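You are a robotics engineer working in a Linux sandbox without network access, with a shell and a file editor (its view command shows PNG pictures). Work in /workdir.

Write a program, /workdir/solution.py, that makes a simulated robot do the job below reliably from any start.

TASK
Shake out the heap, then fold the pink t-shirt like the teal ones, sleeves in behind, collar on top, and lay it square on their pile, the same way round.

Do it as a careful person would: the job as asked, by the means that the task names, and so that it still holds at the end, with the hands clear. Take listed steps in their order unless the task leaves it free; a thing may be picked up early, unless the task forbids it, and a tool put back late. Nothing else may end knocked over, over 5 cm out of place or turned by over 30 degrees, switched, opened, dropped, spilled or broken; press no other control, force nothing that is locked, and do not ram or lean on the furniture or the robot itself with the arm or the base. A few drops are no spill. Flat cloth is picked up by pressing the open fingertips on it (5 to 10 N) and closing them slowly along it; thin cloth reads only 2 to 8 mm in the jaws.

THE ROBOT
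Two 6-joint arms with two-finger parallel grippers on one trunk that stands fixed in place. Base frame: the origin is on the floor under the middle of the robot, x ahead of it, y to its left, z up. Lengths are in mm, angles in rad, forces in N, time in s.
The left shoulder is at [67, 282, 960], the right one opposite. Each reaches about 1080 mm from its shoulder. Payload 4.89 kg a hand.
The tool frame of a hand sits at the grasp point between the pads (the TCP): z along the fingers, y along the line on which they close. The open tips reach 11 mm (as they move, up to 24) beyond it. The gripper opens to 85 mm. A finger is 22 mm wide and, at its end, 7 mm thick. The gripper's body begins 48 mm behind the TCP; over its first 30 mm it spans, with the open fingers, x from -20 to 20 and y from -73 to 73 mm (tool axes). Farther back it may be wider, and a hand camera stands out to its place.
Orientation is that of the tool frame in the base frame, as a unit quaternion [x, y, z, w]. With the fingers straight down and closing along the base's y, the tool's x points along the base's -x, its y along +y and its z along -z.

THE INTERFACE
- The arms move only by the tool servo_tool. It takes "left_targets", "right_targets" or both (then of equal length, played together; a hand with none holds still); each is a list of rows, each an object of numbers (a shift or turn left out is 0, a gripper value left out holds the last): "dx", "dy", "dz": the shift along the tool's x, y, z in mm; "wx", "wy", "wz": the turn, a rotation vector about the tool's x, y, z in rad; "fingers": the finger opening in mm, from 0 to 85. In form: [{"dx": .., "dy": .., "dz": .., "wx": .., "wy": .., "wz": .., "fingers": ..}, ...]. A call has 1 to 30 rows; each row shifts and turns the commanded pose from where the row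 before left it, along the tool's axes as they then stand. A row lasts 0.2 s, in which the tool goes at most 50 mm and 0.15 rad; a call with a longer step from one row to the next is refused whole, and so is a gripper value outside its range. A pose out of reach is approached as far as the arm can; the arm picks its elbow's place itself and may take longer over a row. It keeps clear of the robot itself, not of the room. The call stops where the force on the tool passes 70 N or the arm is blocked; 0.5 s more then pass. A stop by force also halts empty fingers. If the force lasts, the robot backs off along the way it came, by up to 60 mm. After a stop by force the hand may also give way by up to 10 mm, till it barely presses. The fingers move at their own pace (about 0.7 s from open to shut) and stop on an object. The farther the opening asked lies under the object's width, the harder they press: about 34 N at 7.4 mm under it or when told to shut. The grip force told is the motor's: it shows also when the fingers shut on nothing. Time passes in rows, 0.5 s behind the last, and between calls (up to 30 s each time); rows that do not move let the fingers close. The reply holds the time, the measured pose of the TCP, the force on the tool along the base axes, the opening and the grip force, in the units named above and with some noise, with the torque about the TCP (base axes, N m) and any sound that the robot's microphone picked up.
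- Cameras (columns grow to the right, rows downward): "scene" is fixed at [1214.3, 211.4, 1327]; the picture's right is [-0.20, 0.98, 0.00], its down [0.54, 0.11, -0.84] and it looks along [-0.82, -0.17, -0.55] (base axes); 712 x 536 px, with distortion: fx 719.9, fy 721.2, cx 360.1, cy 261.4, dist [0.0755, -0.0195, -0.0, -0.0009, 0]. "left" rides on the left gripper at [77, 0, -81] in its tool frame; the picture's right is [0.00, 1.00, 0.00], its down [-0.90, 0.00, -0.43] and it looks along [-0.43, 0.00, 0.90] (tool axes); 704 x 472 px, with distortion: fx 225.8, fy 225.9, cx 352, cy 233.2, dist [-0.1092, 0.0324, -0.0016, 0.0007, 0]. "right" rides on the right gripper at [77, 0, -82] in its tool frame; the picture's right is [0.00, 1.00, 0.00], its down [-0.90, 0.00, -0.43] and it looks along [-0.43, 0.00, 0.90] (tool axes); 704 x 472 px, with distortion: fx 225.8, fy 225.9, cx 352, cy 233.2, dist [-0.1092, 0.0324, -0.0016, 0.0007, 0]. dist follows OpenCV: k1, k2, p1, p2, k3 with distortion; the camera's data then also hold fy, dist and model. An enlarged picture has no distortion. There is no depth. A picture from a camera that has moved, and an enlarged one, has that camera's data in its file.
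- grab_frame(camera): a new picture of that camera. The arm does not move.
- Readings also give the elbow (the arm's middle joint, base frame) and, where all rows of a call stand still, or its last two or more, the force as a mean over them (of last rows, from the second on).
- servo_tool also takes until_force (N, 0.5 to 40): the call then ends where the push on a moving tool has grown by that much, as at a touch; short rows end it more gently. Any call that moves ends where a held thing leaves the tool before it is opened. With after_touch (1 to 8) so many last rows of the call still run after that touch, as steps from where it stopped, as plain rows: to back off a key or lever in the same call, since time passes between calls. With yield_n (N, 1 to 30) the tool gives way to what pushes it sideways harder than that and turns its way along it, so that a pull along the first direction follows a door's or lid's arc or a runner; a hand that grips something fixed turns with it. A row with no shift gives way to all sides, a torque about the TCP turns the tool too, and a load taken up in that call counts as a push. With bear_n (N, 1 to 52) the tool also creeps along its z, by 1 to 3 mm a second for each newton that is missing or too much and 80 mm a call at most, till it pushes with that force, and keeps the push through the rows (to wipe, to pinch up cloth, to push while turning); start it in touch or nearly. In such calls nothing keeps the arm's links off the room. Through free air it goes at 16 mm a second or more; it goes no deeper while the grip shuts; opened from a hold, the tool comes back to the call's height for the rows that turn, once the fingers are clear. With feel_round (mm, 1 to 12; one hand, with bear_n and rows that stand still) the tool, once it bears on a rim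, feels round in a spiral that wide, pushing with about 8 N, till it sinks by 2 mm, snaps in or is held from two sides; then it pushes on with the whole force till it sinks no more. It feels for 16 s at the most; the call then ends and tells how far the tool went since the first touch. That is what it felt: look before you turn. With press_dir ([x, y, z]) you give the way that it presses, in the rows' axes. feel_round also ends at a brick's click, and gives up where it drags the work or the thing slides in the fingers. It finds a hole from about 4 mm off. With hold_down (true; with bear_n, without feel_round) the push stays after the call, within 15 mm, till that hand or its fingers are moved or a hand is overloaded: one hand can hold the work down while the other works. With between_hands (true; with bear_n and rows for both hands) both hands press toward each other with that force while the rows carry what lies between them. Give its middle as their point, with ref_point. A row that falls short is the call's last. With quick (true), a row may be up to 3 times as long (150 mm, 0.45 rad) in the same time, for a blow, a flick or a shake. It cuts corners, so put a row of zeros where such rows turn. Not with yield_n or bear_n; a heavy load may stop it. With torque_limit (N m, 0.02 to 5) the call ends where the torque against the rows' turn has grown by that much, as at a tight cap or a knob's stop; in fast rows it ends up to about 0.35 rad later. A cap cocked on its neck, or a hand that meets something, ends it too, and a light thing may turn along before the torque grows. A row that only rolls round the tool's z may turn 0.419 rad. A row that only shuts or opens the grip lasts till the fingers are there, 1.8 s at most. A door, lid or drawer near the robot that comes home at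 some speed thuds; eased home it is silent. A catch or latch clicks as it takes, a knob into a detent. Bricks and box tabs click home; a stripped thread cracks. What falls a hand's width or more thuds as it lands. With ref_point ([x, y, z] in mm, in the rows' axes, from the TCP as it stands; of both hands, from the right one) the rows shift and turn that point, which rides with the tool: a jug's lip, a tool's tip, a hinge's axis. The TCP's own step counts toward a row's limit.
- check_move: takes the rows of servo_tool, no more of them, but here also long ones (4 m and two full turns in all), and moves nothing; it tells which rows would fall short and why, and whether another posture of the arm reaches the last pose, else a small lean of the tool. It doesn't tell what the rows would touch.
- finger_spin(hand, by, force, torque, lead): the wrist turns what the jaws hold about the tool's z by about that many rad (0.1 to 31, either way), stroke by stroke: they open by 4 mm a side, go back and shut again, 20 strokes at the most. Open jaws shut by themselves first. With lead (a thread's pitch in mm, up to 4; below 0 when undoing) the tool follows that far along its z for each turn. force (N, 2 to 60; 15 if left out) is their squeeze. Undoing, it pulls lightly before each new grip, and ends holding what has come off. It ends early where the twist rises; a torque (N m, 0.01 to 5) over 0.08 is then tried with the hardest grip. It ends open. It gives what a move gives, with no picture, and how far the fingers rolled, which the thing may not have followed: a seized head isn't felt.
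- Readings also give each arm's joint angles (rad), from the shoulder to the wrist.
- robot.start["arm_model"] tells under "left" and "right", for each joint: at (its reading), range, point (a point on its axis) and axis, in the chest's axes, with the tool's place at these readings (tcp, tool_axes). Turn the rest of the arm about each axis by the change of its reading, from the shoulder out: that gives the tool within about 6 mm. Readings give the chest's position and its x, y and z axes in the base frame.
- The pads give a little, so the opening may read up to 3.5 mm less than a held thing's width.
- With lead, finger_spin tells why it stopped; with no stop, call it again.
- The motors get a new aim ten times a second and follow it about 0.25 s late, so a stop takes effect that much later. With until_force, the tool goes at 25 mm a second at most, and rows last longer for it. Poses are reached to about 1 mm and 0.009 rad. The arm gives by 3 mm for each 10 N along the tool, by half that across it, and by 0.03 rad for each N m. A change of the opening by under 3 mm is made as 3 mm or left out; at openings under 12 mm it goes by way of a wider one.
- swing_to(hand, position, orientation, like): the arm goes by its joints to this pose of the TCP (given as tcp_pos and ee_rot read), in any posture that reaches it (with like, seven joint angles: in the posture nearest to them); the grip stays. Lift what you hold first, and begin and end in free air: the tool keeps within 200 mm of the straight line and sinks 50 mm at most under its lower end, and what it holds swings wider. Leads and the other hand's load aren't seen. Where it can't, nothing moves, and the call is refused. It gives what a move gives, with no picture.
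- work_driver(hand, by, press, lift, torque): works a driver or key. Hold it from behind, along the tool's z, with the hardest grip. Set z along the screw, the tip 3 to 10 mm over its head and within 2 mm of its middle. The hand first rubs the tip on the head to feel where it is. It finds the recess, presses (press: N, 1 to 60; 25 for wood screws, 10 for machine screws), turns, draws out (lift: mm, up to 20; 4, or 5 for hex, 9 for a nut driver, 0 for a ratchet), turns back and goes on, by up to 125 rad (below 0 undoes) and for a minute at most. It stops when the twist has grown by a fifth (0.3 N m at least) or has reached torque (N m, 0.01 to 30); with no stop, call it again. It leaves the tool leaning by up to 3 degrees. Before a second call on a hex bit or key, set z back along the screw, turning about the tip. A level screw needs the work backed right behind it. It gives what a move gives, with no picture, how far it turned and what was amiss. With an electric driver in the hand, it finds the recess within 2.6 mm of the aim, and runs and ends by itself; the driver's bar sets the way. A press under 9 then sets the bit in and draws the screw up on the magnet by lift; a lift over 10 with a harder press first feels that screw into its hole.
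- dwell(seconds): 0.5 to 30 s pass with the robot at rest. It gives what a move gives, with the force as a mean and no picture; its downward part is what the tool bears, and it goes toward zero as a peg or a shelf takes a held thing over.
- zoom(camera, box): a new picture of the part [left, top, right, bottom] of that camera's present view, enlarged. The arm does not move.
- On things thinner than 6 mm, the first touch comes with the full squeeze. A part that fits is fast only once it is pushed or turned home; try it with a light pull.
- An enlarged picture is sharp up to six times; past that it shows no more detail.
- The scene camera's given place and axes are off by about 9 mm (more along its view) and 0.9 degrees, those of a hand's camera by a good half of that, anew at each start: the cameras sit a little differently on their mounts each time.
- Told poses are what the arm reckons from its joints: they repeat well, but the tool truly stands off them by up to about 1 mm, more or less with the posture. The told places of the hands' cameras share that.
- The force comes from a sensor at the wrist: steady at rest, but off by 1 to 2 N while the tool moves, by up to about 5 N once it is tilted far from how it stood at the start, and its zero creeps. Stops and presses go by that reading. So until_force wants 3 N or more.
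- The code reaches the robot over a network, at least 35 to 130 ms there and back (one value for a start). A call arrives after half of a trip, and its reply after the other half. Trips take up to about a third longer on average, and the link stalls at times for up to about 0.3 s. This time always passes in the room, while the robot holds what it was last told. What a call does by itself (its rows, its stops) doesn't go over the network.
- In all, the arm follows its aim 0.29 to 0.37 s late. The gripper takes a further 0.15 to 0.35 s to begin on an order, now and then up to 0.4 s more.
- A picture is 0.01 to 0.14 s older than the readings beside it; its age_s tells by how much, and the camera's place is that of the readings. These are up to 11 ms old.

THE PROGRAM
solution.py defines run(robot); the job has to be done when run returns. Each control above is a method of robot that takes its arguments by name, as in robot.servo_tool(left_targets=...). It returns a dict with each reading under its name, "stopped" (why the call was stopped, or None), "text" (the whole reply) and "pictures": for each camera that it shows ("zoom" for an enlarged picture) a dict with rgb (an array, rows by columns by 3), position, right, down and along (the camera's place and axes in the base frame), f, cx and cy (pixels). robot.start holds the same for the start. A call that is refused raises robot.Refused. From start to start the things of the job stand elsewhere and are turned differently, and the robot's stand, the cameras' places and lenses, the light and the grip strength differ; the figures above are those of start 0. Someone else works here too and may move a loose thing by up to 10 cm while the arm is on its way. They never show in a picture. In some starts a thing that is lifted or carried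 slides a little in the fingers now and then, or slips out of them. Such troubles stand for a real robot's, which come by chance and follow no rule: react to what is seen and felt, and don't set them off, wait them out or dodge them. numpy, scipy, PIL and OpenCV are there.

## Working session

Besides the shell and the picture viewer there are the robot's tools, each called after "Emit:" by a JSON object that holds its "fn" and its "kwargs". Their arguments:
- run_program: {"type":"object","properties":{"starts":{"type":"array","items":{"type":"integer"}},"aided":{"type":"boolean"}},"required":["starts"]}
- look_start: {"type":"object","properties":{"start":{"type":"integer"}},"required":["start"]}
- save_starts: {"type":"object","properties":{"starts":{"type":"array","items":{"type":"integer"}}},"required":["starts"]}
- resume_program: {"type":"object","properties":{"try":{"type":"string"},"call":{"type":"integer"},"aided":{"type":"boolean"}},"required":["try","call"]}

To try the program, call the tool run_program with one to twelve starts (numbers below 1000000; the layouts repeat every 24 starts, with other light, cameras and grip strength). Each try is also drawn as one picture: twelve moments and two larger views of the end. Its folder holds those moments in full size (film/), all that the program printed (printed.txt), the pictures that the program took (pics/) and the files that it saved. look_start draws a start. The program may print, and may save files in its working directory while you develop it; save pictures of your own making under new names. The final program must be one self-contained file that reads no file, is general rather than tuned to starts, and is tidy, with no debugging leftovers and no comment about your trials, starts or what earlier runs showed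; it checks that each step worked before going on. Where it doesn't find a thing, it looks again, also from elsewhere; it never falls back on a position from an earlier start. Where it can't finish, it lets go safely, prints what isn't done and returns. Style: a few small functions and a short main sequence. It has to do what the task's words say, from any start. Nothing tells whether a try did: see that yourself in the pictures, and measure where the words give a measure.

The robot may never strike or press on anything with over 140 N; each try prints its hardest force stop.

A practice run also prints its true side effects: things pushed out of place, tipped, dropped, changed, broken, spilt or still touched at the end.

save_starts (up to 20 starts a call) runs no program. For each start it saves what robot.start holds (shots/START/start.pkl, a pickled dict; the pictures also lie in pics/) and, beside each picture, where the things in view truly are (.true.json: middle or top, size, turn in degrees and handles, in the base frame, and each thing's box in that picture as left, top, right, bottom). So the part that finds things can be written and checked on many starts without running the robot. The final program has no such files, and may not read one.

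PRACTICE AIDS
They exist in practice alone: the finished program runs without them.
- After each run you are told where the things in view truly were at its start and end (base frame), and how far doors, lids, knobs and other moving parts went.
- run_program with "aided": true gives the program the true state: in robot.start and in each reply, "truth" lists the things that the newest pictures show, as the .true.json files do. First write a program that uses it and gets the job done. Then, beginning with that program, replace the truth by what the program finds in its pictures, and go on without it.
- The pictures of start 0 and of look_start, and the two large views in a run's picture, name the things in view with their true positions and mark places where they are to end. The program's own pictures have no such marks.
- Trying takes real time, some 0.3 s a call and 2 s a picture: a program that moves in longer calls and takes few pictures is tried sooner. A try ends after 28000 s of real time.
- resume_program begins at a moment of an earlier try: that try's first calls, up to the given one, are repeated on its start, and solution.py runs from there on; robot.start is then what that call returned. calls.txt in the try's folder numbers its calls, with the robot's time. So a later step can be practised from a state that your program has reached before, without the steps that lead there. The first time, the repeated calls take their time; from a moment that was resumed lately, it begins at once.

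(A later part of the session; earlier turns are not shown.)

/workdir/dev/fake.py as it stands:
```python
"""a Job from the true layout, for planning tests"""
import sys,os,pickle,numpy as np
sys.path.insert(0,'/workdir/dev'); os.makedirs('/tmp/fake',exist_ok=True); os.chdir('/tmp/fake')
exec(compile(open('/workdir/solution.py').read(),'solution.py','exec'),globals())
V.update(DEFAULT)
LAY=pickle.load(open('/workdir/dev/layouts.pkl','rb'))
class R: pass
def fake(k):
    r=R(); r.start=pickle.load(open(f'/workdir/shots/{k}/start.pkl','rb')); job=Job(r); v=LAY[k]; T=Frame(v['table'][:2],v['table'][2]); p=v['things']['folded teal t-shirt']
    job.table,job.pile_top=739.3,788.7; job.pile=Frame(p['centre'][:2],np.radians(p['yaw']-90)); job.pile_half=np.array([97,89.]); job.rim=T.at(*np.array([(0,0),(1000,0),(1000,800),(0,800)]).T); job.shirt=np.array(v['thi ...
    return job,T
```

```bash
cd /workdir; cat src/c_see.py src/d_job.py
```

```text
# ---------------------------------------------------------------- seeing

def project(picture, points):
    """Pixel columns and rows of points in the base frame; -1 for those far out of view."""
    offset = np.asarray(points, np.float32) - np.float32(picture["position"])
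    depth = np.maximum(offset @ np.float32(picture["along"]), 1e-3)
    x, y = (np.clip(offset @ np.float32(picture[axis]) / depth, -3, 3) for axis in ("right", "down"))
    k1, k2, p1, p2, k3 = (float(k) for k in picture.get("dist", np.zeros(5)))
    r2 = x * x + y * y
    gain = 1 + r2 * (k1 + r2 * (k2 + r2 * k3))
    column = picture["cx"] + picture["f"] * (x * gain + 2 * p1 * x * y + p2 * (r2 + 2 * x * x))
    row = picture["cy"] + picture.get("fy", picture["f"]) * (y * gain + 2 * p2 * x * y + p1 * (r2 + 2 * y * y))
    return np.where(r2 < 6, column, -1).astype(np.float32), np.where(r2 < 6, row, -1).astype(np.float32)


class TopView:
    """A picture redrawn as seen from straight above on a level plane, with masks of its colours."""

    def __init__(self, picture, middle, height, half=360.0, cell=1.5):
        self.origin, self.cell = np.asarray(middle, float) - half, cell
        steps = np.arange(0, 2 * half, cell)
        self.places = np.stack(np.meshgrid(steps, steps), -1) + self.origin
        points = np.concatenate([self.places, np.full(self.places.shape[:2] + (1,), height)], -1)
        rgb = cv2.remap(np.ascontiguousarray(picture["rgb"]), *project(picture, points), cv2.INTER_LINEAR)
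        self.seen = rgb.any(-1)
        smooth = cv2.GaussianBlur(rgb, (0, 0), 0.8).astype(np.float32)
        self.hsv = cv2.cvtColor(smooth, cv2.COLOR_RGB2HSV)
        woody = self.coloured(10, 50, 0.15, 70)
        if woody.mean() > 0.005:            # the table top tells the light's colour and strength
            smooth *= np.float32([180, 142, 114]) / np.median(smooth[woody], axis=0)
            self.hsv = cv2.cvtColor(smooth, cv2.COLOR_RGB2HSV)
        self.masks = {"wood": self.coloured(10, 50, 0.18, 80), "teal": self.coloured(165, 212, 0.3, 50),
                      "pink": self.coloured(290, 340, 0.3, 25) | self.coloured(290, 346, 0.3, 165)}

    def coloured(self, low, high, least_saturation, least_value):
        hue, saturation, value = cv2.split(self.hsv)
        return (hue > low) & (hue < high) & (saturation > least_saturation) & (value > least_value)

    def disc(self, radius):
        return cv2.getStructuringElement(cv2.MORPH_ELLIPSE, (2 * int(radius / self.cell) + 1,) * 2)

    def shrunk(self, mask, by):
        return cv2.erode(mask.astype(np.uint8), self.disc(by), borderValue=0) > 0

    def blob(self, mask, grain=4.0):
        """The largest patch of a mask, without specks and holes."""
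        labels, count = ndimage.label(cv2.morphologyEx(mask.astype(np.uint8), cv2.MORPH_OPEN, self.disc(grain)))
        if not count:
            return mask & False
        return ndimage.binary_fill_holes(labels == 1 + np.argmax(np.bincount(labels.ravel())[1:]))

    def outline(self, mask):
        contours = cv2.findContours(mask.astype(np.uint8), cv2.RETR_EXTERNAL, cv2.CHAIN_APPROX_NONE)[0]
        return max(contours, key=len)[:, 0] * self.cell + self.origin


class Patch:
    """The largest thing of one colour in a view."""

    def __init__(self, view, colour, where=True):
        mask = view.blob(view.masks[colour] & where)
        self.points, self.area = view.places[mask], mask.sum() * view.cell ** 2
        if self.area < 5000:
            raise Trouble(f"nothing {colour} is in view")
        self.middle, self.outline = self.points.mean(0), view.outline(mask)
        self.whole = not (mask & ~view.shrunk(view.seen, 5)).any()
        self.print = view.places[view.shrunk(mask, 8) & view.shrunk(~view.masks[colour], 2)]
        self.shows_print = len(self.print) * view.cell ** 2 > 200

    def extent(self, angle):
        """The frame in the middle of the rectangle round it at a given bearing, and its half sides."""
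        frame = Frame((0, 0), angle)
        local = frame.of(self.outline)
        return Frame(frame.at(*midway(local)), angle), np.ptp(local, axis=0) / 2

    def box(self, near):
        """The least rectangle round it at about a given bearing."""
        return min(map(self.extent, near + np.radians(np.arange(-45, 45, 0.5))), key=lambda box: box[1].prod())

    def folded_box(self):
        """The rectangle round a folded shirt, heading away from the collar.

        The print runs across the chest, and the sloping shoulders leave the collar's end emptier than the fold's.
        """
        if not self.shows_print:
            raise Trouble("no print shows on the folded shirt")
        frame, half = self.extent(bearing(np.linalg.eigh(np.cov(self.print.T))[1][:, 0]))
        along = frame.of(self.points)[:, 0]
        turned = (along < 25 - half[0]).sum() > (along > half[0] - 25).sum()
        return Frame(frame.origin, frame.angle + np.pi * turned), half


def sighting(pictures):
    """The level at which the pictures agree best on the pink and the teal, and where these are at that level."""
    best = 0.6, None
    for level in range(550, 1000, 15):
        views = [TopView(picture, (750, 100), level, half=850, cell=9) for picture in pictures]
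        seen, score, places = sum(view.seen * 1 for view in views), 0.0, []
        for colour in ("pink", "teal"):
            votes = sum(view.masks[colour] * 1 for view in views)
            mask = views[0].blob(votes >= 2, 18)
            if mask.sum() * views[0].cell ** 2 > 8000:
                places.append(np.average(views[0].places[mask], axis=0, weights=votes[mask]))
                near = norm(views[0].places - places[-1]) < 300
                score += (votes * (votes - 1))[mask].sum() / (votes * (seen - 1))[near].sum()
        if len(places) == 2 and score > best[0]:
            best = score, (level, *places)
    return best[1]


# ---------------------------------------------------------------- the work place

class Job:
    """What is known of the table, the pile and the shirt, and the moves by which it is found out."""

    def __init__(self, robot):
        self.robot, self.rig = robot, Rig(robot)
        self.table = min(pose[2] for pose in self.rig.pose.values()) - 300      # until it is seen and felt
        self.rim = None                     # corners of the table top
        self.pile = self.pile_half = self.pile_top = None
        self.shirt = None                   # where it was last seen or put
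        self.eye = self.scene = None        # the hand that looked last, and what the fixed camera showed then
        self.alarmed = False
        self.camera_shift = {}

    def on_table(self, points):
        """How far points lie inside the table's rim."""
        inward = across(unit(np.roll(self.rim, -1, 0) - self.rim))
        return (points @ inward.T - (self.rim * inward).sum(-1)).min(-1)

    def off_board(self, points):
        return (np.abs(self.pile.of(points)) - self.pile_half).max(-1) - BOARD

    def clear(self, points):
        return np.minimum(self.on_table(points), self.off_board(points))

    def floor(self, points):
        return np.where(self.off_board(points) < 0, self.pile_top, self.table)

    def aside(self, hand, poses, place):
        """A pose for the other hand that keeps it away from this one's poses and from the work at a place."""
        busy = np.vstack(self.rig.arm[hand].links(np.array(poses))[1])
        work = np.array([[*place, self.table + 100, 290]])
        arm = self.rig.arm[OTHER[hand]]
        rests = [arm.base[:2] + 430 * heading(-arm.inward * outward) for outward in (-0.3, 0, 0.3, 0.6, 0.9)]
        options = np.array([self.rig.pose[OTHER[hand]]] + [arm.upright(rest, self.table + 320) for rest in rests])
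        spheres = arm.links(options)[1]
        return options[np.argmax(4 * np.minimum(gap(spheres, busy), 50) + np.minimum(gap(spheres[:, 11:], work), 50))]

    def travel(self, goals, fingers):
        for margin in (10, 40):
            steps = route(self.rig.arm, self.rig.pose, goals, margin)
            ways = {hand: [] for hand in HANDS}
            for a, b in zip(steps, steps[1:]):
                rows = max(max(norm(b[hand][:3] - a[hand][:3]) / 115, norm(b[hand][3:] - a[hand][3:]) / 0.4)
                           for hand in HANDS)
                for hand in HANDS:
                    ways[hand].extend(self.rig.arm[hand].swing(a[hand], b[hand], 2 + int(rows)))
            if self.rig.dash({hand: way[1:] for hand, way in ways.items()}, fingers=fingers):
                return
        raise Trouble("a hand did not get to its place")

    def send(self, hand, pose, place, fingers=70):
        self.travel({hand: pose, OTHER[hand]: self.aside(hand, [pose], place)}, fingers)

    def picture(self, hand, wide=False):
        if wide:
            picture = self.robot.grab_frame(camera=hand)["pictures"][hand]
        else:
            picture = self.robot.zoom(camera=hand, box=VIEW)["pictures"]["zoom"]
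        shift = tool_axes(self.rig.pose[hand])[:, :2] @ self.camera_shift.get(hand, np.zeros(2))
        return {**picture, "position": picture["position"] - shift}

    def search(self, pictures):
        """The rough level and places of the shirt and the pile; the hands look round until both are found."""
        for swing in (0.0, 0.6, -0.6):
            angles = {hand: swing + 0.2 * self.rig.arm[hand].inward for hand in HANDS}
            self.travel({hand: np.r_[self.rig.arm[hand].base[:2] + 450 * heading(angle), self.table + 480, angle, 0, 0]
                         for hand, angle in angles.items()}, 85)
            pictures = pictures + [self.picture(hand, wide=True) for hand in HANDS]
            if found := sighting(pictures):
                return found
        raise Trouble("the shirt and the pile were not both found")

    def calibrate(self, hand, place, colour):
        """Finds how a hand's camera sits: seen from one spot, a thing must not move as the hand turns."""
        arm, middles, turns = self.rig.arm[hand], [], []
        for _ in range(6):
            outward = place - arm.base[:2]
            spot = arm.base[:2] + unit(outward) * np.clip(norm(outward), 430, 660)
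            yaw = bearing(outward) + (-1.3 if middles else 1.3)
            self.send(hand, np.r_[spot + CAMERA[0] * heading(yaw), self.table + 435, yaw, 0, 0], place)
            view = TopView(self.picture(hand), place, self.table + 20)
            patch = Patch(view, colour, norm(view.places - place) < 280)
            if not patch.whole:
                place, middles, turns = patch.middle, [], []
                continue
            middles.append(patch.middle)
            turns.append(tool_axes(self.rig.pose[hand])[:2, :2])
            if len(middles) == 2:
                self.camera_shift[hand] = np.linalg.solve(turns[0] - turns[1], middles[0] - middles[1])
                return view, np.mean(middles, axis=0)
        raise Trouble(f"the {hand} camera gets no whole view")

    def feel(self, hand, place, start):
        """The height of what lies at a place, felt from a given height downward."""
        pose = self.rig.arm[hand].upright(place, self.table + HOVER + 20)
        self.send(hand, pose, place, fingers=0)
        self.rig.go({hand: [np.r_[pose[:2], start, pose[3:]]]})
        free = self.rig.push(hand)
        if self.rig.go({hand: [moved(self.rig.pose[hand], up=-200)]}, step=10, until_force=4):
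            raise Trouble("nothing was felt under the hand")
        for _ in range(4):                  # a soft thing has given way
            if self.rig.push(hand) - free > 2.3:
                self.rig.go({hand: [moved(self.rig.pose[hand], up=4)]})
        height = self.rig.pose[hand][2]
        self.rig.dash({hand: [pose]})
        return height

    def viewpoint(self, place):
        """The hand and the pose that give the steepest view of a place."""
        def options():
            for hand, tilt in itertools.product(self.camera_shift, (0, 0.12, 0.24, 0.36, 0.48, -0.12, -0.24)):
                arm = self.rig.arm[hand]
                yaw = bearing(place - arm.base[:2])
                pose = np.r_[0, 0, 0, yaw, tilt * heading(yaw)]
                camera = np.r_[place - 520 * np.sin(tilt + 0.14) * heading(yaw), self.table + 520 * np.cos(tilt)]
                pose[:3] = camera - tool_axes(pose) @ (CAMERA - TIP * UP)
                away = norm(pose[:2] - self.rig.pose[hand][:2])
                yield shortfall(arm.links(pose)[0]) + 3 * abs(tilt) + away / 1500, hand, pose
        return min(options(), key=lambda option: option[0])[1:]

    def look(self, place, colour, height):
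        """The whole of the pink or teal thing that is expected at a place, its outline taken at a given height."""
        for _ in range(3):
            self.eye, pose = self.viewpoint(place)
            self.send(self.eye, pose, place)
            view = TopView(self.picture(self.eye), place, height)
            try:
                patch = Patch(view, colour, self.rim is None or self.on_table(view.places) > -70)
            except Trouble:
                place = self.search([])[1 + (colour == "teal")]
                continue
            if patch.whole and np.abs(patch.outline - place).max() < 350:
                return patch
            place = patch.middle
        raise Trouble(f"no whole view of the {colour} cloth")

    def look_at_shirt(self, thickness=2.0):
        patch = self.look(self.shirt, "pink", self.table + thickness)
        self.shirt, self.scene = midway(patch.outline), self.glance()
        return patch

    def glance(self):
        return TopView(self.robot.grab_frame(camera="scene")["pictures"]["scene"], midway(self.rim), self.table, 600, 3)

    def disturbed(self):
        """Tells whether the fixed camera shows the shirt elsewhere than at the last look, but never twice in a row."""
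        before, now = self.scene, self.glance()
        changed = before.masks["wood"] & now.masks["pink"] | before.masks["pink"] & now.masks["wood"]
        bright = np.minimum(before.hsv[..., 2], now.hsv[..., 2]) > 120          # the arms mirror both colours dimly
        area = now.shrunk(changed & bright & (self.on_table(now.places) > 0), 6).sum() * now.cell ** 2
        self.alarmed = area > 900 and not self.alarmed
        return self.alarmed

    def look_at_pile(self, place):
        self.pile, self.pile_half = self.look(place, "teal", self.pile_top - 14).folded_box()

    def table_in_view(self):
        """Points on the outline of the table top round the hand that looked last."""
        picture = self.picture(self.eye, wide=True)
        view = TopView(picture, picture["position"][:2], self.table, half=600, cell=3)
        near = norm(view.places - picture["position"][:2]) < 590
        return view.outline(view.blob(np.any(list(view.masks.values()), axis=0) & near, 15))

    def explore(self):
        level, self.shirt, pile = self.search(list(self.robot.start["pictures"].values()))
        self.table = level - 20
        hand = min(HANDS, key=lambda hand: self.rig.arm[hand].distance(pile))
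        view, pile = self.calibrate(hand, pile, "teal")
        self.pile_top = self.feel(hand, pile, self.table + HOVER)
        bare = view.places[view.shrunk(view.masks["wood"], 35) & (norm(view.places - pile) > 220)]
        spot = bare[np.argmin(np.abs(self.rig.arm[hand].distance(bare) - 580) + norm(bare - pile))]
        self.table = self.feel(hand, spot, self.pile_top)
        self.look_at_pile(pile)
        outline = self.table_in_view()
        if self.rig.arm[OTHER[hand]].distance(self.shirt) < 850:
            self.shirt = self.calibrate(OTHER[hand], self.shirt, "pink")[1]
        self.shirt = self.look(self.shirt, "pink", self.table).middle
        self.rim = cv2.convexHull(np.float32(np.vstack([outline, self.table_in_view()])))[:, 0].astype(float)

    def let_go(self):
        """Puts down what is held, opens the hands and lifts them clear."""
        poses = self.rig.pose
        lowered = {hand: [moved(pose, up=min(self.floor(pose[:2]) + 30 - pose[2], 0))] for hand, pose in poses.items()
                   if self.rim is not None and 0 < self.rig.reading[hand + "_gripper_width"] - HOLDING < 15}
        if lowered:
            self.rig.go(lowered)
        self.rig.go({hand: [poses[hand]] for hand in HANDS}, fingers=40)
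        self.rig.go({hand: [moved(pose, up=max(self.table + HOVER + 50 - pose[2], 0))] for hand, pose in poses.items()})


# ---------------------------------------------------------------- pinching and carrying

class Track:
    """The way of a point of the cloth: its places, its heights over the table and the bearings from the edge inward.

    One finger stays on the point while the other sweeps in from beyond the edge, or, crosswise, the fingers close
    on it from both sides, along the edge.
    """

    def __init__(self, places, heights, bearings, crosswise=False):
        self.places, self.heights, self.crosswise = np.asarray(places), heights, crosswise
        self.bearings = np.unwrap(np.broadcast_to(bearings, len(places)))


def arch(start, end, drop):
    """The track that lays a point of the cloth over onto another."""
    shares, rises = np.array([0, 0.15, 0.4, 0.6, 0.88, 1]), np.array([0, 0.23, 0.4, 0.4, 0.21, 0])
    heights = drop * shares + norm(end - start) * rises
    return Track(start + np.outer(shares, end - start), heights, bearing(end - start))


class Move:
    """Cloth pinched up by one hand or two and carried along their tracks."""

    def __init__(self, job, tracks, opening=44, thickness=0.0, twists=(0, 0.35, -0.35)):
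        self.job, self.rig, self.tracks, self.opening, self.thickness = job, job.rig, tracks, opening, thickness
        self.cost, self.ways = np.inf, {}
        for hands in itertools.permutations(HANDS, len(tracks)):
            cost, ways = postures([list(self.offers(hand, track, twists)) for hand, track in zip(hands, tracks)])
            if cost < self.cost:
                self.cost, self.ways = cost, dict(zip(hands, ways))

    def offers(self, hand, track, twists):
        arm = self.rig.arm[hand]
        quarter, sweep = (0, 0) if track.crosswise else (np.pi / 2, self.opening / 2)
        for twist in twists:
            inward = track.bearings + twist * np.linspace(1, 0, len(track.places))
            stops = np.c_[track.places, self.job.table + track.heights, inward + quarter]
            landing = stops[0] - np.r_[sweep * heading(inward[0]), 0, 0]
            stops = np.vstack([landing, landing, stops, stops[-1]])
            stops[[0, -1], 2] = self.job.table + HOVER
            roll = np.mean(stops[:, 3] - arm.azimuth(stops))
            for turn in np.pi * np.arange(-4, 5):
                if abs(roll + turn) < 2.95:
                    yield Way(arm, stops + [0, 0, 0, turn], self.job.floor, 6 * twist ** 2)

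    def pinch(self):
        if self.cost >= OUT_OF_REACH or min(self.job.clear(way[1, :2]) for way in self.ways.values()) < -20:
            raise Trouble("the cloth cannot be taken where it lies")
        goals = {hand: way[0] for hand, way in self.ways.items()}
        if len(goals) == 1:
            (hand, way), = self.ways.items()
            goals[OTHER[hand]] = self.job.aside(hand, way, self.job.shirt)
        self.job.travel(goals, self.opening)
        if self.job.disturbed():
            raise Trouble("the shirt was moved")
        empty = list(self.ways)
        for attempt in range(3):
            self.close(empty, attempt)
            empty = [hand for hand in self.ways if not self.rig.holds(hand)]
            if not empty:
                return
        self.release()
        raise Trouble("the fingers did not catch the cloth")

    def close(self, hands, attempt):
        """Presses the open fingertips on the cloth and shuts them along it, further in at each attempt."""
        rig, landing, shut = self.rig, {}, {}
        shorter = TIP + 32.4 - np.sqrt(57.15 ** 2 - (self.opening / 2 - 5.3) ** 2)      # open fingers stand back
        for (hand, way), track in zip(self.ways.items(), self.tracks):
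            inward = heading(track.bearings[0])
            further, tilt = 6 * attempt * inward, self.thickness / self.opening * inward
            up = self.thickness / 4 + 4 * norm(way[1, 4:]) - 1.3 - attempt
            shut[hand] = moved(way[2], further, up, tilt)
            landing[hand] = moved(way[1], further, up, tilt)
            landing[hand][:3] += shorter * tool_axes(landing[hand])[:, 2]
        if attempt:
            rig.go({hand: [moved(rig.pose[hand], up=12), moved(landing[hand], up=35)] for hand in hands},
                   fingers=self.opening)
        if not rig.go({hand: [moved(landing[hand], up=20)] * 2 for hand in hands}):
            raise Trouble("a hand did not get down to the cloth")
        free = {hand: rig.push(hand) for hand in hands}
        for hand in hands:
            rig.pose[hand][:3] = rig.measured(hand)[:3]
        rig.go({hand: [moved(landing[hand], up=6), landing[hand]] for hand in hands})
        missing = {hand: max(8 - (rig.push(hand) - free[hand]), 0) for hand in hands}
        if max(missing.values()) > 3:
            for hand in hands:
                landing[hand][2] -= 0.35 * missing[hand]
                shut[hand][2] -= 0.35 * missing[hand]
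            rig.go({hand: [landing[hand]] for hand in hands})
        rig.go({hand: [(landing[hand] + shut[hand]) / 2, shut[hand], shut[hand]] for hand in hands}, fingers=0)
        if any(rig.reading[hand + "_gripper_width"] > 10 for hand in hands):
            rig.go({hand: [rig.pose[hand]] for hand in hands}, fingers=0)

    def carry(self, first=1, last=None, step=38.0):
        """Follows some rows of the tracks. If a hand loses the cloth, takes it back the way it came."""
        paths = self.rig.paths({hand: way[2:-1][first:last] for hand, way in self.ways.items()}, step)
        paths = {hand: np.vstack([self.rig.pose[hand], path]) for hand, path in paths.items()}
        row = 0
        for _ in range(3):
            arrived = self.rig.go({hand: path[row + 1:] for hand, path in paths.items()})
            row = np.argmin(sum(norm(path[:-1, :3] - self.rig.pose[hand][:3]) for hand, path in paths.items()))
            if not all(self.rig.holds(hand) for hand in paths):
                break
            if arrived:
                return
        self.rig.go({hand: np.vstack([path[row::-1], self.ways[hand][first + 1:2:-1], moved(self.ways[hand][2], up=12)])
                     for hand, path in paths.items()})
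        self.release()
        raise Trouble("the cloth could not be carried all the way")

    def stretch(self, row, slack):
        """Pulls the hands apart toward a row of the tracks until the cloth is taut, and keeps nearly that span."""
        poses, ways = self.rig.pose, {hand: way[2 + row:] for hand, way in self.ways.items()}
        self.rig.go({hand: way[:1] for hand, way in ways.items()}, step=10, until_force=3)
        apart = ways["left"][0, :2] - ways["right"][0, :2]
        middle = (ways["left"][:, :2] + ways["right"][:, :2]) / 2
        half = (norm(poses["left"][:2] - poses["right"][:2]) - slack) / 2 * unit(apart)
        ways["left"][:, :2], ways["right"][:, :2] = middle + half, middle - half

    def shake(self, row):
        """Swings the hands to and fro between a row of the tracks and the next."""
        self.rig.dash({hand: way[2 + row + np.array([0, 1, 0, 1, 1])] for hand, way in self.ways.items()})

    def release(self):
        poses = {hand: self.rig.pose[hand] for hand in self.ways}
        self.rig.go({hand: [pose] for hand, pose in poses.items()}, fingers=26)
        self.rig.dash({hand: [moved(pose, up=35), moved(pose, up=max(self.job.table + HOVER - pose[2], 50))]
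                       for hand, pose in poses.items()}, fingers=26)

    def do(self):
        self.pinch()
        self.carry()
        self.release()
```

```bash
cd /workdir; cat src/e_steps.py src/z_dbg.py dev/build.sh
```

```text
# ---------------------------------------------------------------- the moves of each step
# A shirt's frame has its origin in the middle of the hem and heads for the collar.

SIDES = (1, -1)


def between(start, end, shares):
    return [Frame(start.origin + share * (end.origin - start.origin),
                  start.angle + share * wrap(end.angle - start.angle)) for share in shares]


def shaking(job, lane, tips, middle):
    """Lifts the heap by two tips, which end left and right of the lane, and lays it down toward the collar's end."""
    inward = unit(middle - tips)
    held = tips + 31 * inward
    start = Frame(held.mean(0), bearing(across(held[1] - held[0])))
    frames = between(start, Frame(lane.at(20), lane.angle), (0.25, 0.5, 0.75, 1))
    halves = np.linspace(norm(held[0] - held[1]) / 2 + 15, 185, 5)[1:]
    along, aside, heights = np.array([(20, 222, 320), (65, 212, 320), (-25, 212, 310), (115, 212, 160), (270, 212, 25)]).T
    tracks = []
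    for side, point, way_in in zip(SIDES, held, inward):
        places = np.vstack([point, point - 15 * way_in, *(frame.at(0, side * half) for frame, half in zip(frames, halves)),
                            lane.at(along, side * aside)])
        bearings = np.array([frame.angle for frame in frames] + [lane.angle] * 5) - side * np.pi / 2
        bearings = np.r_[[bearing(way_in)] * 2, bearings]
        tracks.append(Track(places, np.r_[0, 120, 190, 250, 300, 320, heights], bearings, crosswise=True))
    return Move(job, tracks, 45, twists=(0, 0.5, -0.5))


def spreading(job, lane, corners):
    """Lifts the shirt by its hem until it hangs, and lays it down from the collar's end of the lane."""
    hem = Frame(corners.mean(0), bearing(across(corners[1] - corners[0])))
    frames = between(hem, Frame(lane.at(400), lane.angle), (0.3, 0.65))
    along, aside, heights = np.array([(400, 125, 440), (400, 155, 440), (465, 140, 415), (450, 140, 365),
                                      (236, 140, 188), (22, 140, 12)]).T
    tracks = []
    for side, corner in zip(SIDES, corners):
        held = on_bare_table(job, corner + np.array([19, -13 * side]) @ hem.axes, hem.axes[0], 51)
        places = np.vstack([held, *(frame.at(0, 125 * side) for frame in frames), lane.at(along, side * aside)])
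        bearings = [frame.angle for frame in (hem, *frames)] + [lane.angle] * 6
        tracks.append(Track(places, np.r_[0, 170, 330, heights], bearings))
    return Move(job, tracks)


def on_bare_table(job, held, inward, lead):
    """The held point, moved inward until the table is bare for a finger so far outside of it."""
    options = held + np.outer(np.arange(0, 90, 3), inward)
    return options[np.argmax(np.minimum(job.clear(options - lead * inward), 5))]


def turning_in(job, shirt, points, utmost=BODY + 25):
    """Folds points of the shirt's edge, given as along and aside, over the line of the pile's width."""
    tracks = []
    for along, aside in points:
        side = np.sign(aside)
        half = job.pile_half[1] + np.interp(along, [50, 250], [V["hem"], V["sleeve"]]) - V["single"] * (len(points) == 1)
        held = on_bare_table(job, shirt.at(along, side * min(abs(aside) - 22, utmost)), -side * shirt.axes[1], 44)
        end = min(2 * half - abs(shirt.of(held)[1]), half - 25)
        tracks.append(arch(held, shirt.at(along, side * end), 12))
    return Move(job, tracks)


def halving(job, shirt, shoulders, length):
    """Folds the collar's end over onto the hem by two points of the shoulders' edge."""
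    tracks = []
    for along, aside in shoulders:
        held = on_bare_table(job, shirt.at(along - 29, aside), -shirt.axes[0], 61)
        tracks.append(arch(held, shirt.at(length - shirt.of(held)[0] - 8, aside), 24))
    return Move(job, tracks, 54, thickness=3.0, twists=(0, 0.3, -0.3, 0.55, -0.55))


def towing(job, packet, half_length, asides=(0,), high=0, short=16):
    """Draws the folded shirt onto the pile by its fold, so that its tail trails in straight."""
    pile, trail, rise = job.pile, 70, job.pile_top - job.table
    start, end = packet.at(half_length - 24 - trail), pile.at(half_length - 225 - trail)
    lead = norm(end - start) / 3
    knots = np.array([start, start + lead * packet.axes[0], end - lead * pile.axes[0], end])
    t = np.linspace(0, 1, 6)[:, None]
    middles = np.hstack([(1 - t) ** 3, 3 * t * (1 - t) ** 2, 3 * t * t * (1 - t), t ** 3]) @ knots
    headings = unit(np.hstack([(1 - t) ** 2, 2 * t * (1 - t), t * t]) @ np.diff(knots, axis=0))
    places = np.vstack([middles + trail * headings, pile.at(half_length - np.array([150, 85, 29 + short, short]))])
    headings = np.vstack([headings, [pile.axes[0]] * 4])
    over = [[14, 26, 42, 70, 70], [14, 62, 100, 95, 70], [14, 22, 32, 48, 55]][high]
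    heights = np.interp(norm(places - pile.at(half_length)), [short, 29 + short, 85, 150, 225, 310], [*(rise + np.array(over)), 35])
    tracks = [Track(places + aside * across(headings), np.r_[0, heights[1:]], bearing(-headings)) for aside in asides]
    return Move(job, tracks, 54, thickness=4.0, twists=(0,) if len(asides) == 1 else (0, 0.3, -0.3, 0.55, -0.55))


# ---------------------------------------------------------------- where to work

def lack(margin, scale):
    return np.square(np.minimum(margin, 0) / scale)


def strain(job, lanes, along, aside):
    """Rough cost of having the two hands on either side of lanes."""
    radii = np.array([[job.rig.arm[hand].distance(lanes.at(along, side * aside)) for hand, side in zip(HANDS, sides)]
                      for sides in (SIDES, SIDES[::-1])])
    return (lack(850 - radii, 100) + lack(990 - radii, 15) + lack(radii - 400, 70)).sum(1).min(0)


def best_lane(job, angles, rough, exact):
    """The best lane: for each bearing the best place by a rough cost, and among these by the cost of the moves."""
    steps = np.arange(-800, 801, 10)
    origins = job.pile.at(*np.meshgrid(steps, steps))
    origins = origins[job.clear(origins) > -60]
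    options = []
    for angle in angles:
        costs = rough(Frame(origins, angle))
        options.append((costs.min(), Frame(origins[costs.argmin()], angle)))
    best = np.inf, None
    for cost, lane in sorted(options, key=lambda option: option[0]):
        if cost + 1 < best[0]:
            best = min(best, (cost + 0.4 * exact(lane), lane), key=lambda option: option[0])
    return best[1]


def folding_lane(job):
    """Where to fold the shirt: on the bare table, in reach of both hands, and heading for the pile."""
    def rough(lanes):
        cost = 2 * strain(job, lanes, LENGTH - 20, 68) + strain(job, lanes, 22, 140)
        for side in SIDES:
            sleeve = lanes.at(0.75 * LENGTH, side * SLEEVE)
            cost += lack(job.clear(lanes.at(0, side * BODY)) + 5, 10)
            cost += lack(job.clear(lanes.at(45, side * BODY)) - 30, 15)
            cost += lack(job.clear(lanes.at(LENGTH - 50, side * BODY)) - 20, 15)
            cost += lack(job.clear(lanes.at(LENGTH, side * 75)) - 25, 12)
            cost += lack(job.on_table(sleeve) + 15, 12) + lack(job.off_board(sleeve) - 10, 15)
        tow = job.pile.at(-195) - lanes.at(100)
        bends = np.square(wrap(bearing(tow) - lanes.angle)) + np.square(wrap(bearing(tow) - job.pile.angle))
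        return cost + 6 * bends + lack(norm(tow) - 150, 50) + norm(tow) / 1000

    def exact(lane):
        cost = spreading(job, lane, lane.at(75, np.array([140, -140]))).cost
        cost += 2 * halving(job, lane, [(LENGTH - 18, 66 * side) for side in SIDES], LENGTH).cost
        for side in SIDES:
            cost += min(turning_in(job, lane, [(35, side * BODY), (0.75 * LENGTH, side * (SLEEVE - 20))]).cost, 8)
        return cost + towing(job, Frame(lane.at(LENGTH / 4), lane.angle), LENGTH / 4).cost

    return best_lane(job, job.pile.angle + np.radians(np.arange(-70, 71, 10)), rough, exact)


def shaking_lane(job, lane, tips, middle):
    """Where to shake the shirt out and lay it down, so that it can be taken on by its hem."""
    def rough(lanes):
        cost = strain(job, lanes, 0, 215) + strain(job, lanes, 270, 215) + strain(job, lanes, 75, 140)
        for side in SIDES:
            sleeve = lanes.at(280, side * SLEEVE)
            cost += lack(job.clear(lanes.at(30, side * 140)) - 20, 12) + lack(job.clear(lanes.at(300, side * BODY)), 15)
            cost += lack(job.on_table(sleeve) + 20, 40) + lack(job.off_board(sleeve) - 10, 15)
        return cost + wrap(lanes.angle - lane.angle) ** 2 + norm(lanes.origin - lane.origin) / 500

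    def exact(first):
        return shaking(job, first, tips, middle).cost + spreading(job, lane, first.at(75, np.array([140, -140]))).cost

    return best_lane(job, lane.angle + np.radians(np.arange(-90, 91, 15)), rough, exact)


# ---------------------------------------------------------------- the steps

class Shape:
    """The measures of a shirt that lies lengthwise at about a given bearing."""

    def __init__(self, patch, angle):
        along = Frame((0, 0), angle).of(patch.outline)[:, 0]
        flanks = patch.outline[(along > along.min() + 25) & (along < midway(along))]
        frames = [Frame((0, 0), angle + turn) for turn in np.radians(np.arange(-25, 25.1, 0.5))]
        frame = min(frames, key=lambda frame: np.ptp(frame.of(flanks)[:, 1]))
        (along, aside), flanks = frame.of(patch.outline).T, frame.of(flanks)[:, 1]
        hem = np.median(along[(np.abs(aside - midway(flanks)) < 70) & (along < midway(along))])
        self.patch, self.frame = patch, Frame(frame.at(hem, midway(flanks)), frame.angle)
        self.along, self.aside = self.frame.of(patch.outline).T
        self.length, self.width = self.along.max(), np.ptp(flanks)
        self.collar = midway(patch.outline[self.along > self.length - 20])
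        filled = np.mean(self.frame.of(patch.points)[:, 0] < 90) * patch.area / (90 * self.width)
        self.open_hem = filled > 0.85 and abs(self.width - 2 * BODY) < 45
        self.flat = self.open_hem and self.length > 0.9 * LENGTH and patch.area > 0.92 * self.length * self.width

    def corners(self, backward):
        """The points that stick out most to the left and right, and by a given share toward the hem."""
        return self.patch.outline[[np.argmax(side * self.aside - backward * self.along) for side in SIDES]]


def attempts(count, step, *arguments):
    """Runs a step, and again if it meets with trouble."""
    for _ in range(count - 1):
        with contextlib.suppress(Trouble):
            return step(*arguments)
    return step(*arguments)


def farthest(heap, lane):
    """The two points of a heap that lie farthest apart, the left one first."""
    distances = norm(heap.outline[:, None] - heap.outline)
    tips = heap.outline[list(np.unravel_index(distances.argmax(), distances.shape))]
    return tips[np.argsort(-lane.of(tips)[:, 1])]


def shake_out(job, lane, tips, middle):
    """Hangs the shirt from two tips, shakes it and lays it down. Returns the lane that it lies in."""
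    first = shaking_lane(job, lane, tips, middle)
    move = shaking(job, first, tips, middle)
    move.pinch()
    move.carry(1, 6, step=45)
    move.stretch(6, 8)
    move.shake(7)
    move.carry(9, step=45)
    move.release()
    job.shirt = first.at(170)
    return first


def spread(job, lane, corners):
    move = spreading(job, lane, corners)
    move.pinch()
    move.carry(1, 4, step=45)
    move.stretch(4, 4)
    move.carry(5, step=40)
    move.release()
    job.shirt = lane.at(LENGTH / 2)
    return lane


def open_out(job, lane):
    """Shakes the shirt out and spreads it until it lies in the lane, flat and face down."""
    lying = None
    for _ in range(8):
        patch = job.look_at_shirt()
        shape = lying and Shape(patch, lying.angle)
        with contextlib.suppress(Trouble):
            if not (shape and shape.open_hem):
                lying = shake_out(job, lane, farthest(patch, job.pile), patch.middle)
            elif not shape.flat or norm(shape.frame.at(LENGTH / 2) - lane.at(LENGTH / 2)) > 35:
                lying = spread(job, lane, shape.corners(1.5))
            elif patch.shows_print:
                lying = shake_out(job, lane, shape.corners(0)[::-1], patch.middle)
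            else:
                return shape
    raise Trouble("the shirt is not shaken out flat")


def sticking_out(job, shirt, shape):
    """The points to take on the side that sticks out most: hem corner and cuff, or else its widest bulge."""
    along, aside = shirt.of(shape.patch.outline).T
    side = np.sign(midway(aside))
    out, points = side * aside, []
    for part in ((along > 25) & (along < 50), along > shape.length / 2):
        if out[part].max() > job.pile_half[1] + 25:
            points.append((midway(along[part & (out > out[part].max() - 12)]), side * out[part].max()))
    return points or [(max(np.median(along[out > out.max() - 4]), 30), side * out.max())]


def fold_sides(job, shape):
    """Turns both sides in, sleeves and all, until the shirt is a strip as wide as the pile."""
    shirt = shape.frame
    for _ in range(7):
        points = sticking_out(job, shirt, shape)
        for chosen, utmost in itertools.product((points, points[:1]), (BODY + 25, BODY, BODY - 15)):
            move = turning_in(job, shirt, chosen, utmost)
            if move.cost < OUT_OF_REACH:
                break
        with contextlib.suppress(Trouble):
            move.do()
        before, shape = shape, Shape(job.look_at_shirt(4.0), shirt.angle)
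        if norm(shape.collar - before.collar) > 35:
            shirt = Frame(shirt.origin + shape.collar - before.collar, shirt.angle)
        if np.ptp(shape.aside) < 2 * job.pile_half[1] + V["spare"]:
            return shape
    if np.ptp(shape.aside) > 2 * job.pile_half[1] + 35:
        raise Trouble("the sleeves are not folded in")
    return shape


def fold_in_half(job, strip):
    """Folds the collar over onto the hem. Returns when the print has come to the top."""
    for _ in range(3):
        chest = strip.aside[(strip.along > strip.length - 90) & (strip.along < strip.length - 45)]
        places = midway(chest) + np.array(SIDES) * (np.ptp(chest) / 2 - 22)
        shoulders = [(strip.along[np.abs(strip.aside - place) < 6].max(), place) for place in places]
        with contextlib.suppress(Trouble):
            halving(job, strip.frame, shoulders, strip.length).do()
            job.shirt = strip.frame.at(strip.length / 4)
        patch = job.look_at_shirt(8.0)
        if patch.shows_print and np.abs(patch.box(strip.frame.angle)[1] - job.pile_half).max() < V["reject"]:
            return
        strip = Shape(patch, strip.frame.angle)
        if strip.length < 0.85 * LENGTH:
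            break
    raise Trouble("the shirt is not folded to the pile's size")


def fold(job, lane):
    fold_in_half(job, fold_sides(job, open_out(job, lane)))


def lay_on_pile(job, lane):
    job.look_at_pile(job.pile.origin)
    packet, half = job.look_at_shirt(8.0).box(lane.angle)
    move = towing(job, packet, half[0], (58, -58), V["high2"], V["short2"])
    LOG("two-hand tow cost", round(move.cost, 1))
    if move.cost > 20 or not V["two"]:
        move = towing(job, packet, half[0], high=V["high1"], short=V["short1"])
    move.do()
    job.shirt = job.pile.origin


def check_pile(job):
    shirt = job.look(job.pile.origin, "pink", job.pile_top + 10)
    local = job.pile.of(shirt.outline)
    if not shirt.shows_print or np.abs(np.abs([local.min(0), local.max(0)]) - job.pile_half).max() > 25:
        raise Trouble("the shirt does not lie square on the pile")


def run(robot):
    job = Job(robot)
    try:
        job.explore()
        lane = folding_lane(job)
        attempts(V["folds"], fold, job, lane)
        attempts(3, lay_on_pile, job, lane)
        check_pile(job)
    except (Trouble, robot.Refused) as trouble:
        job.let_go()
        print("Not done:", trouble)


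# ======== debugging wrapper
import time as _t, os as _os, pickle as _pk, traceback as _tb
DEFAULT=dict(two=1,high1=0,high2=1,short1=16,short2=28,hem=-10,sleeve=-3,single=4,spare=20,reject=40,folds=1)
VARIANTS={k:dict(DEFAULT,**v) for k,v in {939:dict(high1=2),940:dict(high1=2),947:dict(high1=2),942:dict(high2=0),948:dict(high2=0)}.items()}
_log=open('log.txt','w')
def LOG(*a): _log.write(' '.join(map(str,a))+'\n'); _log.flush()
class Spy:
    def __init__(s,robot): s._r=robot; s.start=robot.start; s.Refused=robot.Refused; s.n=0
    def __getattr__(s,name):
        def f(**kw):
            t=_t.time(); r=getattr(s._r,name)(**kw); s.n+=1
            if name=='servo_tool':
                hs=[h for h in('left','right') if h+'_targets' in kw]
                LOG(s.n,'t',r['clock'],'dt%.0f'%(_t.time()-t),'rows',len(kw[hs[0]+'_targets']),*[f"{h[0]}:{r[h+'_tcp_pos']} F{r[h+'_ft_force']} w{r[h+'_gripper_width']} g{r[h+'_finger_force']}" for h in hs],(r['stopped'] or '')[:150],*[l[:200] for l in r['text'].split('\n') if l.split(':')[0] not in r and 'joints allow' not in l and not l.startswith('stopped')])
            else: LOG(s.n,name,kw)
            return r
        return f
def _wrap(owner,name,after=None,before=None):
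    get,put=(owner.__getitem__,owner.__setitem__) if isinstance(owner,dict) else (lambda n:getattr(owner,n),lambda n,v:setattr(owner,n,v))
    old=get(name)
    def new(*a,**k):
        if before: before(*a,**k)
        try: r=old(*a,**k)
        except Trouble as e: LOG('TROUBLE in',name,':',e); raise
        if after: after(r,*a,**k)
        return r
    put(name,new)
_S={'tag':'start'}
def _pic(r,job,hand,wide=False):
    q=dict(r); q['rgb']=cv2.imencode('.png',r['rgb'])[1]; _pk.dump(q,open(f'p{job.robot.n:03d}_{"wide" if wide else "zoom"}.pkl','wb'))
def _looked(r,job,place,colour,height):
    LOG('LOOK',_S['tag'] if colour=='pink' else 'pile',job.robot.n,'at',*np.int32(midway(r.outline) if height<job.table+30 else job.pile.origin if job.pile else place),int(height)-2,'%.3f'%((_S['lane'].angle if 'lane' in _S and height<job.table+30 else job.pile.angle if job.pile else np.pi/2)-np.pi/2),'area',int(r.area),'print',len(r.print),job.eye)
_wrap(Job,'picture',_pic); _wrap(Job,'look',_looked)
_wrap(Job,'search',lambda r,*a:LOG('search',r))
_wrap(Job,'calibrate',lambda r,job,hand,*a:LOG('shift',hand,np.round(job.camera_shift[hand],1)))
_wrap(Job,'feel',lambda r,*a,**k:LOG('felt %.1f'%r))
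_wrap(Job,'look_at_pile',lambda r,job,p:LOG('PILE',np.round(job.pile.origin,1),'%.1f'%np.degrees(job.pile.angle),np.round(2*job.pile_half)))
_wrap(Job,'explore',lambda r,job:LOG('RIM',np.int32(job.rim).tolist()))
_wrap(Job,'travel')
_wrap(Move,'pinch',before=lambda m:LOG('MOVE cost %.1f'%m.cost,[(h[0],np.int32(w[2,:2]).tolist(),np.int32(w[-2,:2]).tolist(),'lean%.1f'%norm(w[2,4:]),'twist%.2f'%(wrap(2*(w[2,3]-t.bearings[0]+(0 if t.crosswise else np.pi/2)))/2)) for (h,w),t in zip(m.ways.items(),m.tracks)]))
_wrap(Move,'carry'); _wrap(Move,'stretch',lambda r,m,*a:LOG('span %.0f'%norm(m.rig.pose['left'][:2]-m.rig.pose['right'][:2])))
_G=globals()
_wrap(_G,'route',lambda r,*a:len(r)>2 and LOG('route legs',len(r)-1))
_wrap(_G,'shaking_lane',lambda r,job,*a:(_S.update(first=r),LOG('FIRST',np.int32(r.origin),'rel %.0f'%np.degrees(r.angle-job.pile.angle))))
_wrap(_G,'folding_lane',lambda r,job:(_S.update(lane=r),LOG('LANE',np.int32(r.origin),'%.0f'%np.degrees(r.angle),'rel %.0f'%np.degrees(r.angle-job.pile.angle))))
_wrap(Shape,'__init__',lambda r,s,*a:LOG('measure',np.int32(s.frame.origin),'%.1f'%np.degrees(s.frame.angle),'L %.0f W %.0f all %.0f'%(s.length,s.width,np.ptp(s.aside)),'open'*bool(s.open_hem),'flat'*bool(s.flat),'collar',np.int32(s.collar)))
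def _dist(r,job): LOG('DISTURBED' if r else 'undisturbed')
def _gl(r,job): _S.setdefault('gl',[]).append(r); g=_S['gl'][-2:]; ch=g[0].masks['wood']&r.masks['pink']|g[0].masks['pink']&r.masks['wood']; LOG('glance pink',int(r.masks['pink'].sum()*9),'changed',int(r.shrunk(ch&(job.on_table(r.places)>0)&(np.minimum(g[0].hsv[...,2],r.hsv[...,2])>120),6).sum()*9))
_wrap(Job,'glance',_gl); _wrap(Job,'disturbed',_dist)
for _n in('open_out','fold','check_pile'): _wrap(_G,_n)
for _n,_tag in dict(shake_out='laid',spread='flat',fold_sides='strip',fold_in_half='half').items():
    _wrap(_G,_n,before=lambda *a,_n=_n,_tag=_tag,**k:(LOG('STEP',_n),_S.update(tag=_tag)))
_wrap(_G,'lay_on_pile',lambda *a,**k:_S.update(tag='placed'),lambda *a,**k:(LOG('STEP lay_on_pile'),_S.update(tag='again')))
_run=run
V={}
def run(robot):
    k=int(_os.getcwd().split('start')[-1].split('_')[0]); V.update(VARIANTS.get(k,DEFAULT)); LOG('variant',*[f'{a}={b}' for a,b in V.items() if b!=DEFAULT[a]])
    try: _run(Spy(robot))
    except Exception: LOG(_tb.format_exc()); raise
    LOG('END')
cd /workdir/src; cat a_core.py b_plan.py c_see.py d_job.py e_steps.py > ../solution.py
[ "$1" = clean ] || cat z_dbg.py >> ../solution.py
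```

```bash
cd /workdir; cat dev/ed.py; cp -r src src_014; grep -n "Patch(" dev/*.py; cat dev/lanes.py; cat dev/outl.py; cat dev/score.py; ls runs 2>/dev/null | head; ls
```

```text
def sub(f,a,b):
    f='/workdir/src/'+f; s=open(f).read(); assert s.count(a)==1,(f,s.count(a),a); open(f,'w').write(s.replace(a,b))
def cut(f,a,b,new):
    f='/workdir/src/'+f; s=open(f).read(); i=s.index(a); j=s.index(b,i) if b else len(s); open(f,'w').write(s[:i]+new+s[j:])
dev/foldfit.py:12:            t=l.split(); v=TopView(pk(glob.glob(f'{d}/p{int(t[2]):03d}_*.pkl')[0]),np.array([float(t[4]),float(t[5])]),float(t[6])+2); P=Patch(v,'pink',j.on_table(v.places)>-70)
dev/jumps.py:12:        v=TopView(p,c,z+2); Pa=Patch(v,'pink',j.on_table(v.places)>-70)
dev/outl.py:10:        im=view(p,c,z+2,turn,A.H,A.r); v=TopView(p,c,z+2); P=Patch(v,'pink',j.on_table(v.places)>-70); q=Frame(c,turn).of(P.outline)
dev/pile_test.py:12:        v=TopView(p,T.origin,776); P=Patch(v,'teal')
dev/score.py:21:        tag,p,c,_,turn=c[-1]; P=Patch(TopView(p,c,z),'pink'); b,h,fill,pro=shape(P,turn+np.pi/2)
dev/stats.py:18:            v=TopView(p,c,z+2); P=Patch(v,'pink',j.on_table(v.places)>-70); a=j.pa+j.rel if tag=='laid' else turn+np.pi/2
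import sys; exec(open('/workdir/dev/fake.py').read())
def one(k):
    job,T=fake(k); lane=folding_lane(job); c=lambda m:'%5.1f'%min(m.cost,999)
    near=min(SIDES,key=lambda s:job.on_table(lane.at(290,200*s))); room=200+job.on_table(lane.at(290,200*near))
    o=f'L{k:<2d} vu {np.int32(T.of(lane.origin))} rel {np.degrees(lane.angle-job.pile.angle):3.0f} room {room:3.0f} board {job.off_board(lane.at(390,np.array([-75,0,75]))).min():3.0f} spread{c(spreading(job,lane,lane.at(75,np.array([140,-140]))))}'
    for s in(near,-near):
        pts=[(38,s*146),(280,s*195)]; o+=' | side'+''.join(c(turning_in(job,lane,q,u))+' ' for q in(pts,pts[1:]) for u in(175,150,135))
    o+=' | half'+c(halving(job,lane,[(370,66*s) for s in SIDES],390)); P=Frame(lane.at(95),lane.angle)
    return o+' | tow'+c(towing(job,P,97,(58,-58),1,28))+c(towing(job,P,97))
from multiprocessing import Pool
with Pool(2) as P:
    for r in P.imap(one,[int(a) for a in sys.argv[1:]] or range(24)): print(r,flush=True)
"""looks with the outline that the program finds: outl.py RUN [idx..] -t tags (last of each tag with -l)"""
import sys; sys.path.insert(0,'/workdir/dev')
from stats import *
import argparse; A=argparse.ArgumentParser(); A.add_argument('n'); A.add_argument('sel',nargs='*',type=int); A.add_argument('-t',default=''); A.add_argument('-r',type=float,default=1.6); A.add_argument('-c',type=int,default=6); A.add_argument('-H',type=int,default=220); A.add_argument('-l',action='store_true'); A=A.parse_args(); ims=[]
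for i,d in enumerate(runs(A.n)):
    if A.sel and i not in A.sel: continue
    j=job_of(d); LK=[x for x in looks(d) if x[0] in A.t.split(',')]
    if A.l: LK=list({x[0]:x for x in LK}.values())
    for tag,p,c,z,turn in LK:
        im=view(p,c,z+2,turn,A.H,A.r); v=TopView(p,c,z+2); P=Patch(v,'pink',j.on_table(v.places)>-70); q=Frame(c,turn).of(P.outline)
        for a,b in q[::3]:
            r,s=int((A.H-a)/A.r),int((A.H-b)/A.r)
            if 0<=r<len(im) and 0<=s<len(im): im[r,s]=(0,255,0)
        ims.append(label(im,tag+' '+d.split('start')[1]))
grid(ims,A.c)
"""final silhouette in the frame of the (start) top teal"""
import sys,re,pickle; sys.path.insert(0,'/workdir/dev')
from looks import *
G={}; exec(''.join(open('/workdir/src/'+f).read() for f in('a_core.py','b_plan.py','c_see.py')),G); globals().update({k:v for k,v in G.items() if k in('TopView','Patch','Frame','wrap','midway','bearing','norm')})
L=pickle.load(open('/workdir/dev/layouts.pkl','rb'))
def shape(P,ang):
    b,h=P.box(ang); q=b.of(P.points); 
    # protrusion: beyond the line where the width of the silhouette falls under 40 %
    pro=[]
    for ax in(0,1):
        for s in(1,-1):
            x=s*q[:,ax]; hist,e=np.histogram(x,np.arange(-150,151,3)); pro.append(x.max()-e[1:][hist>0.35*hist.max()].max())
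    return b,h,P.area/(4*h.prod()),pro
for n in sys.argv[1:]:
  for d in runs(n):
    s=int(d.split('start')[1].split('_')[0]); top=L[s%24]['things']['folded teal t-shirt']; T=Frame(top['centre'][:2],np.radians(top['yaw']-90)); out=f'{s} L{s%24:<2d}'
    LK=looks(d)
    for want,z in(('half',750),('placed',800)):
        c=[x for x in LK if x[0]==want]
        if not c: continue
        tag,p,c,_,turn=c[-1]; P=Patch(TopView(p,c,z),'pink'); b,h,fill,pro=shape(P,turn+np.pi/2)
        out+=f' | {want} {2*h[0]:.0f}x{2*h[1]:.0f} fill {fill:.2f} out {max(pro):2.0f} print {np.ptp(b.of(P.print)[:,1]) if len(P.print) else 0:3.0f}'
        if want=='placed':
            q=T.of(P.outline); e=[-q[:,0].min()-99.5,q[:,0].max()-99.5,-q[:,1].min()-90,q[:,1].max()-90]
            out+=' turn %4.1f edges collar %3.0f fold %3.0f far %3.0f near %3.0f'%(np.degrees(wrap(b.angle-T.angle)),*e)
    print(out,var(d))
003_start4
004_start12
004_start14
004_start19
004_start4
006_start102
006_start126
006_start150
006_start174
006_start198
__pycache__
dev
pics
runs
shots
solution.py
src
src_014
start0
```

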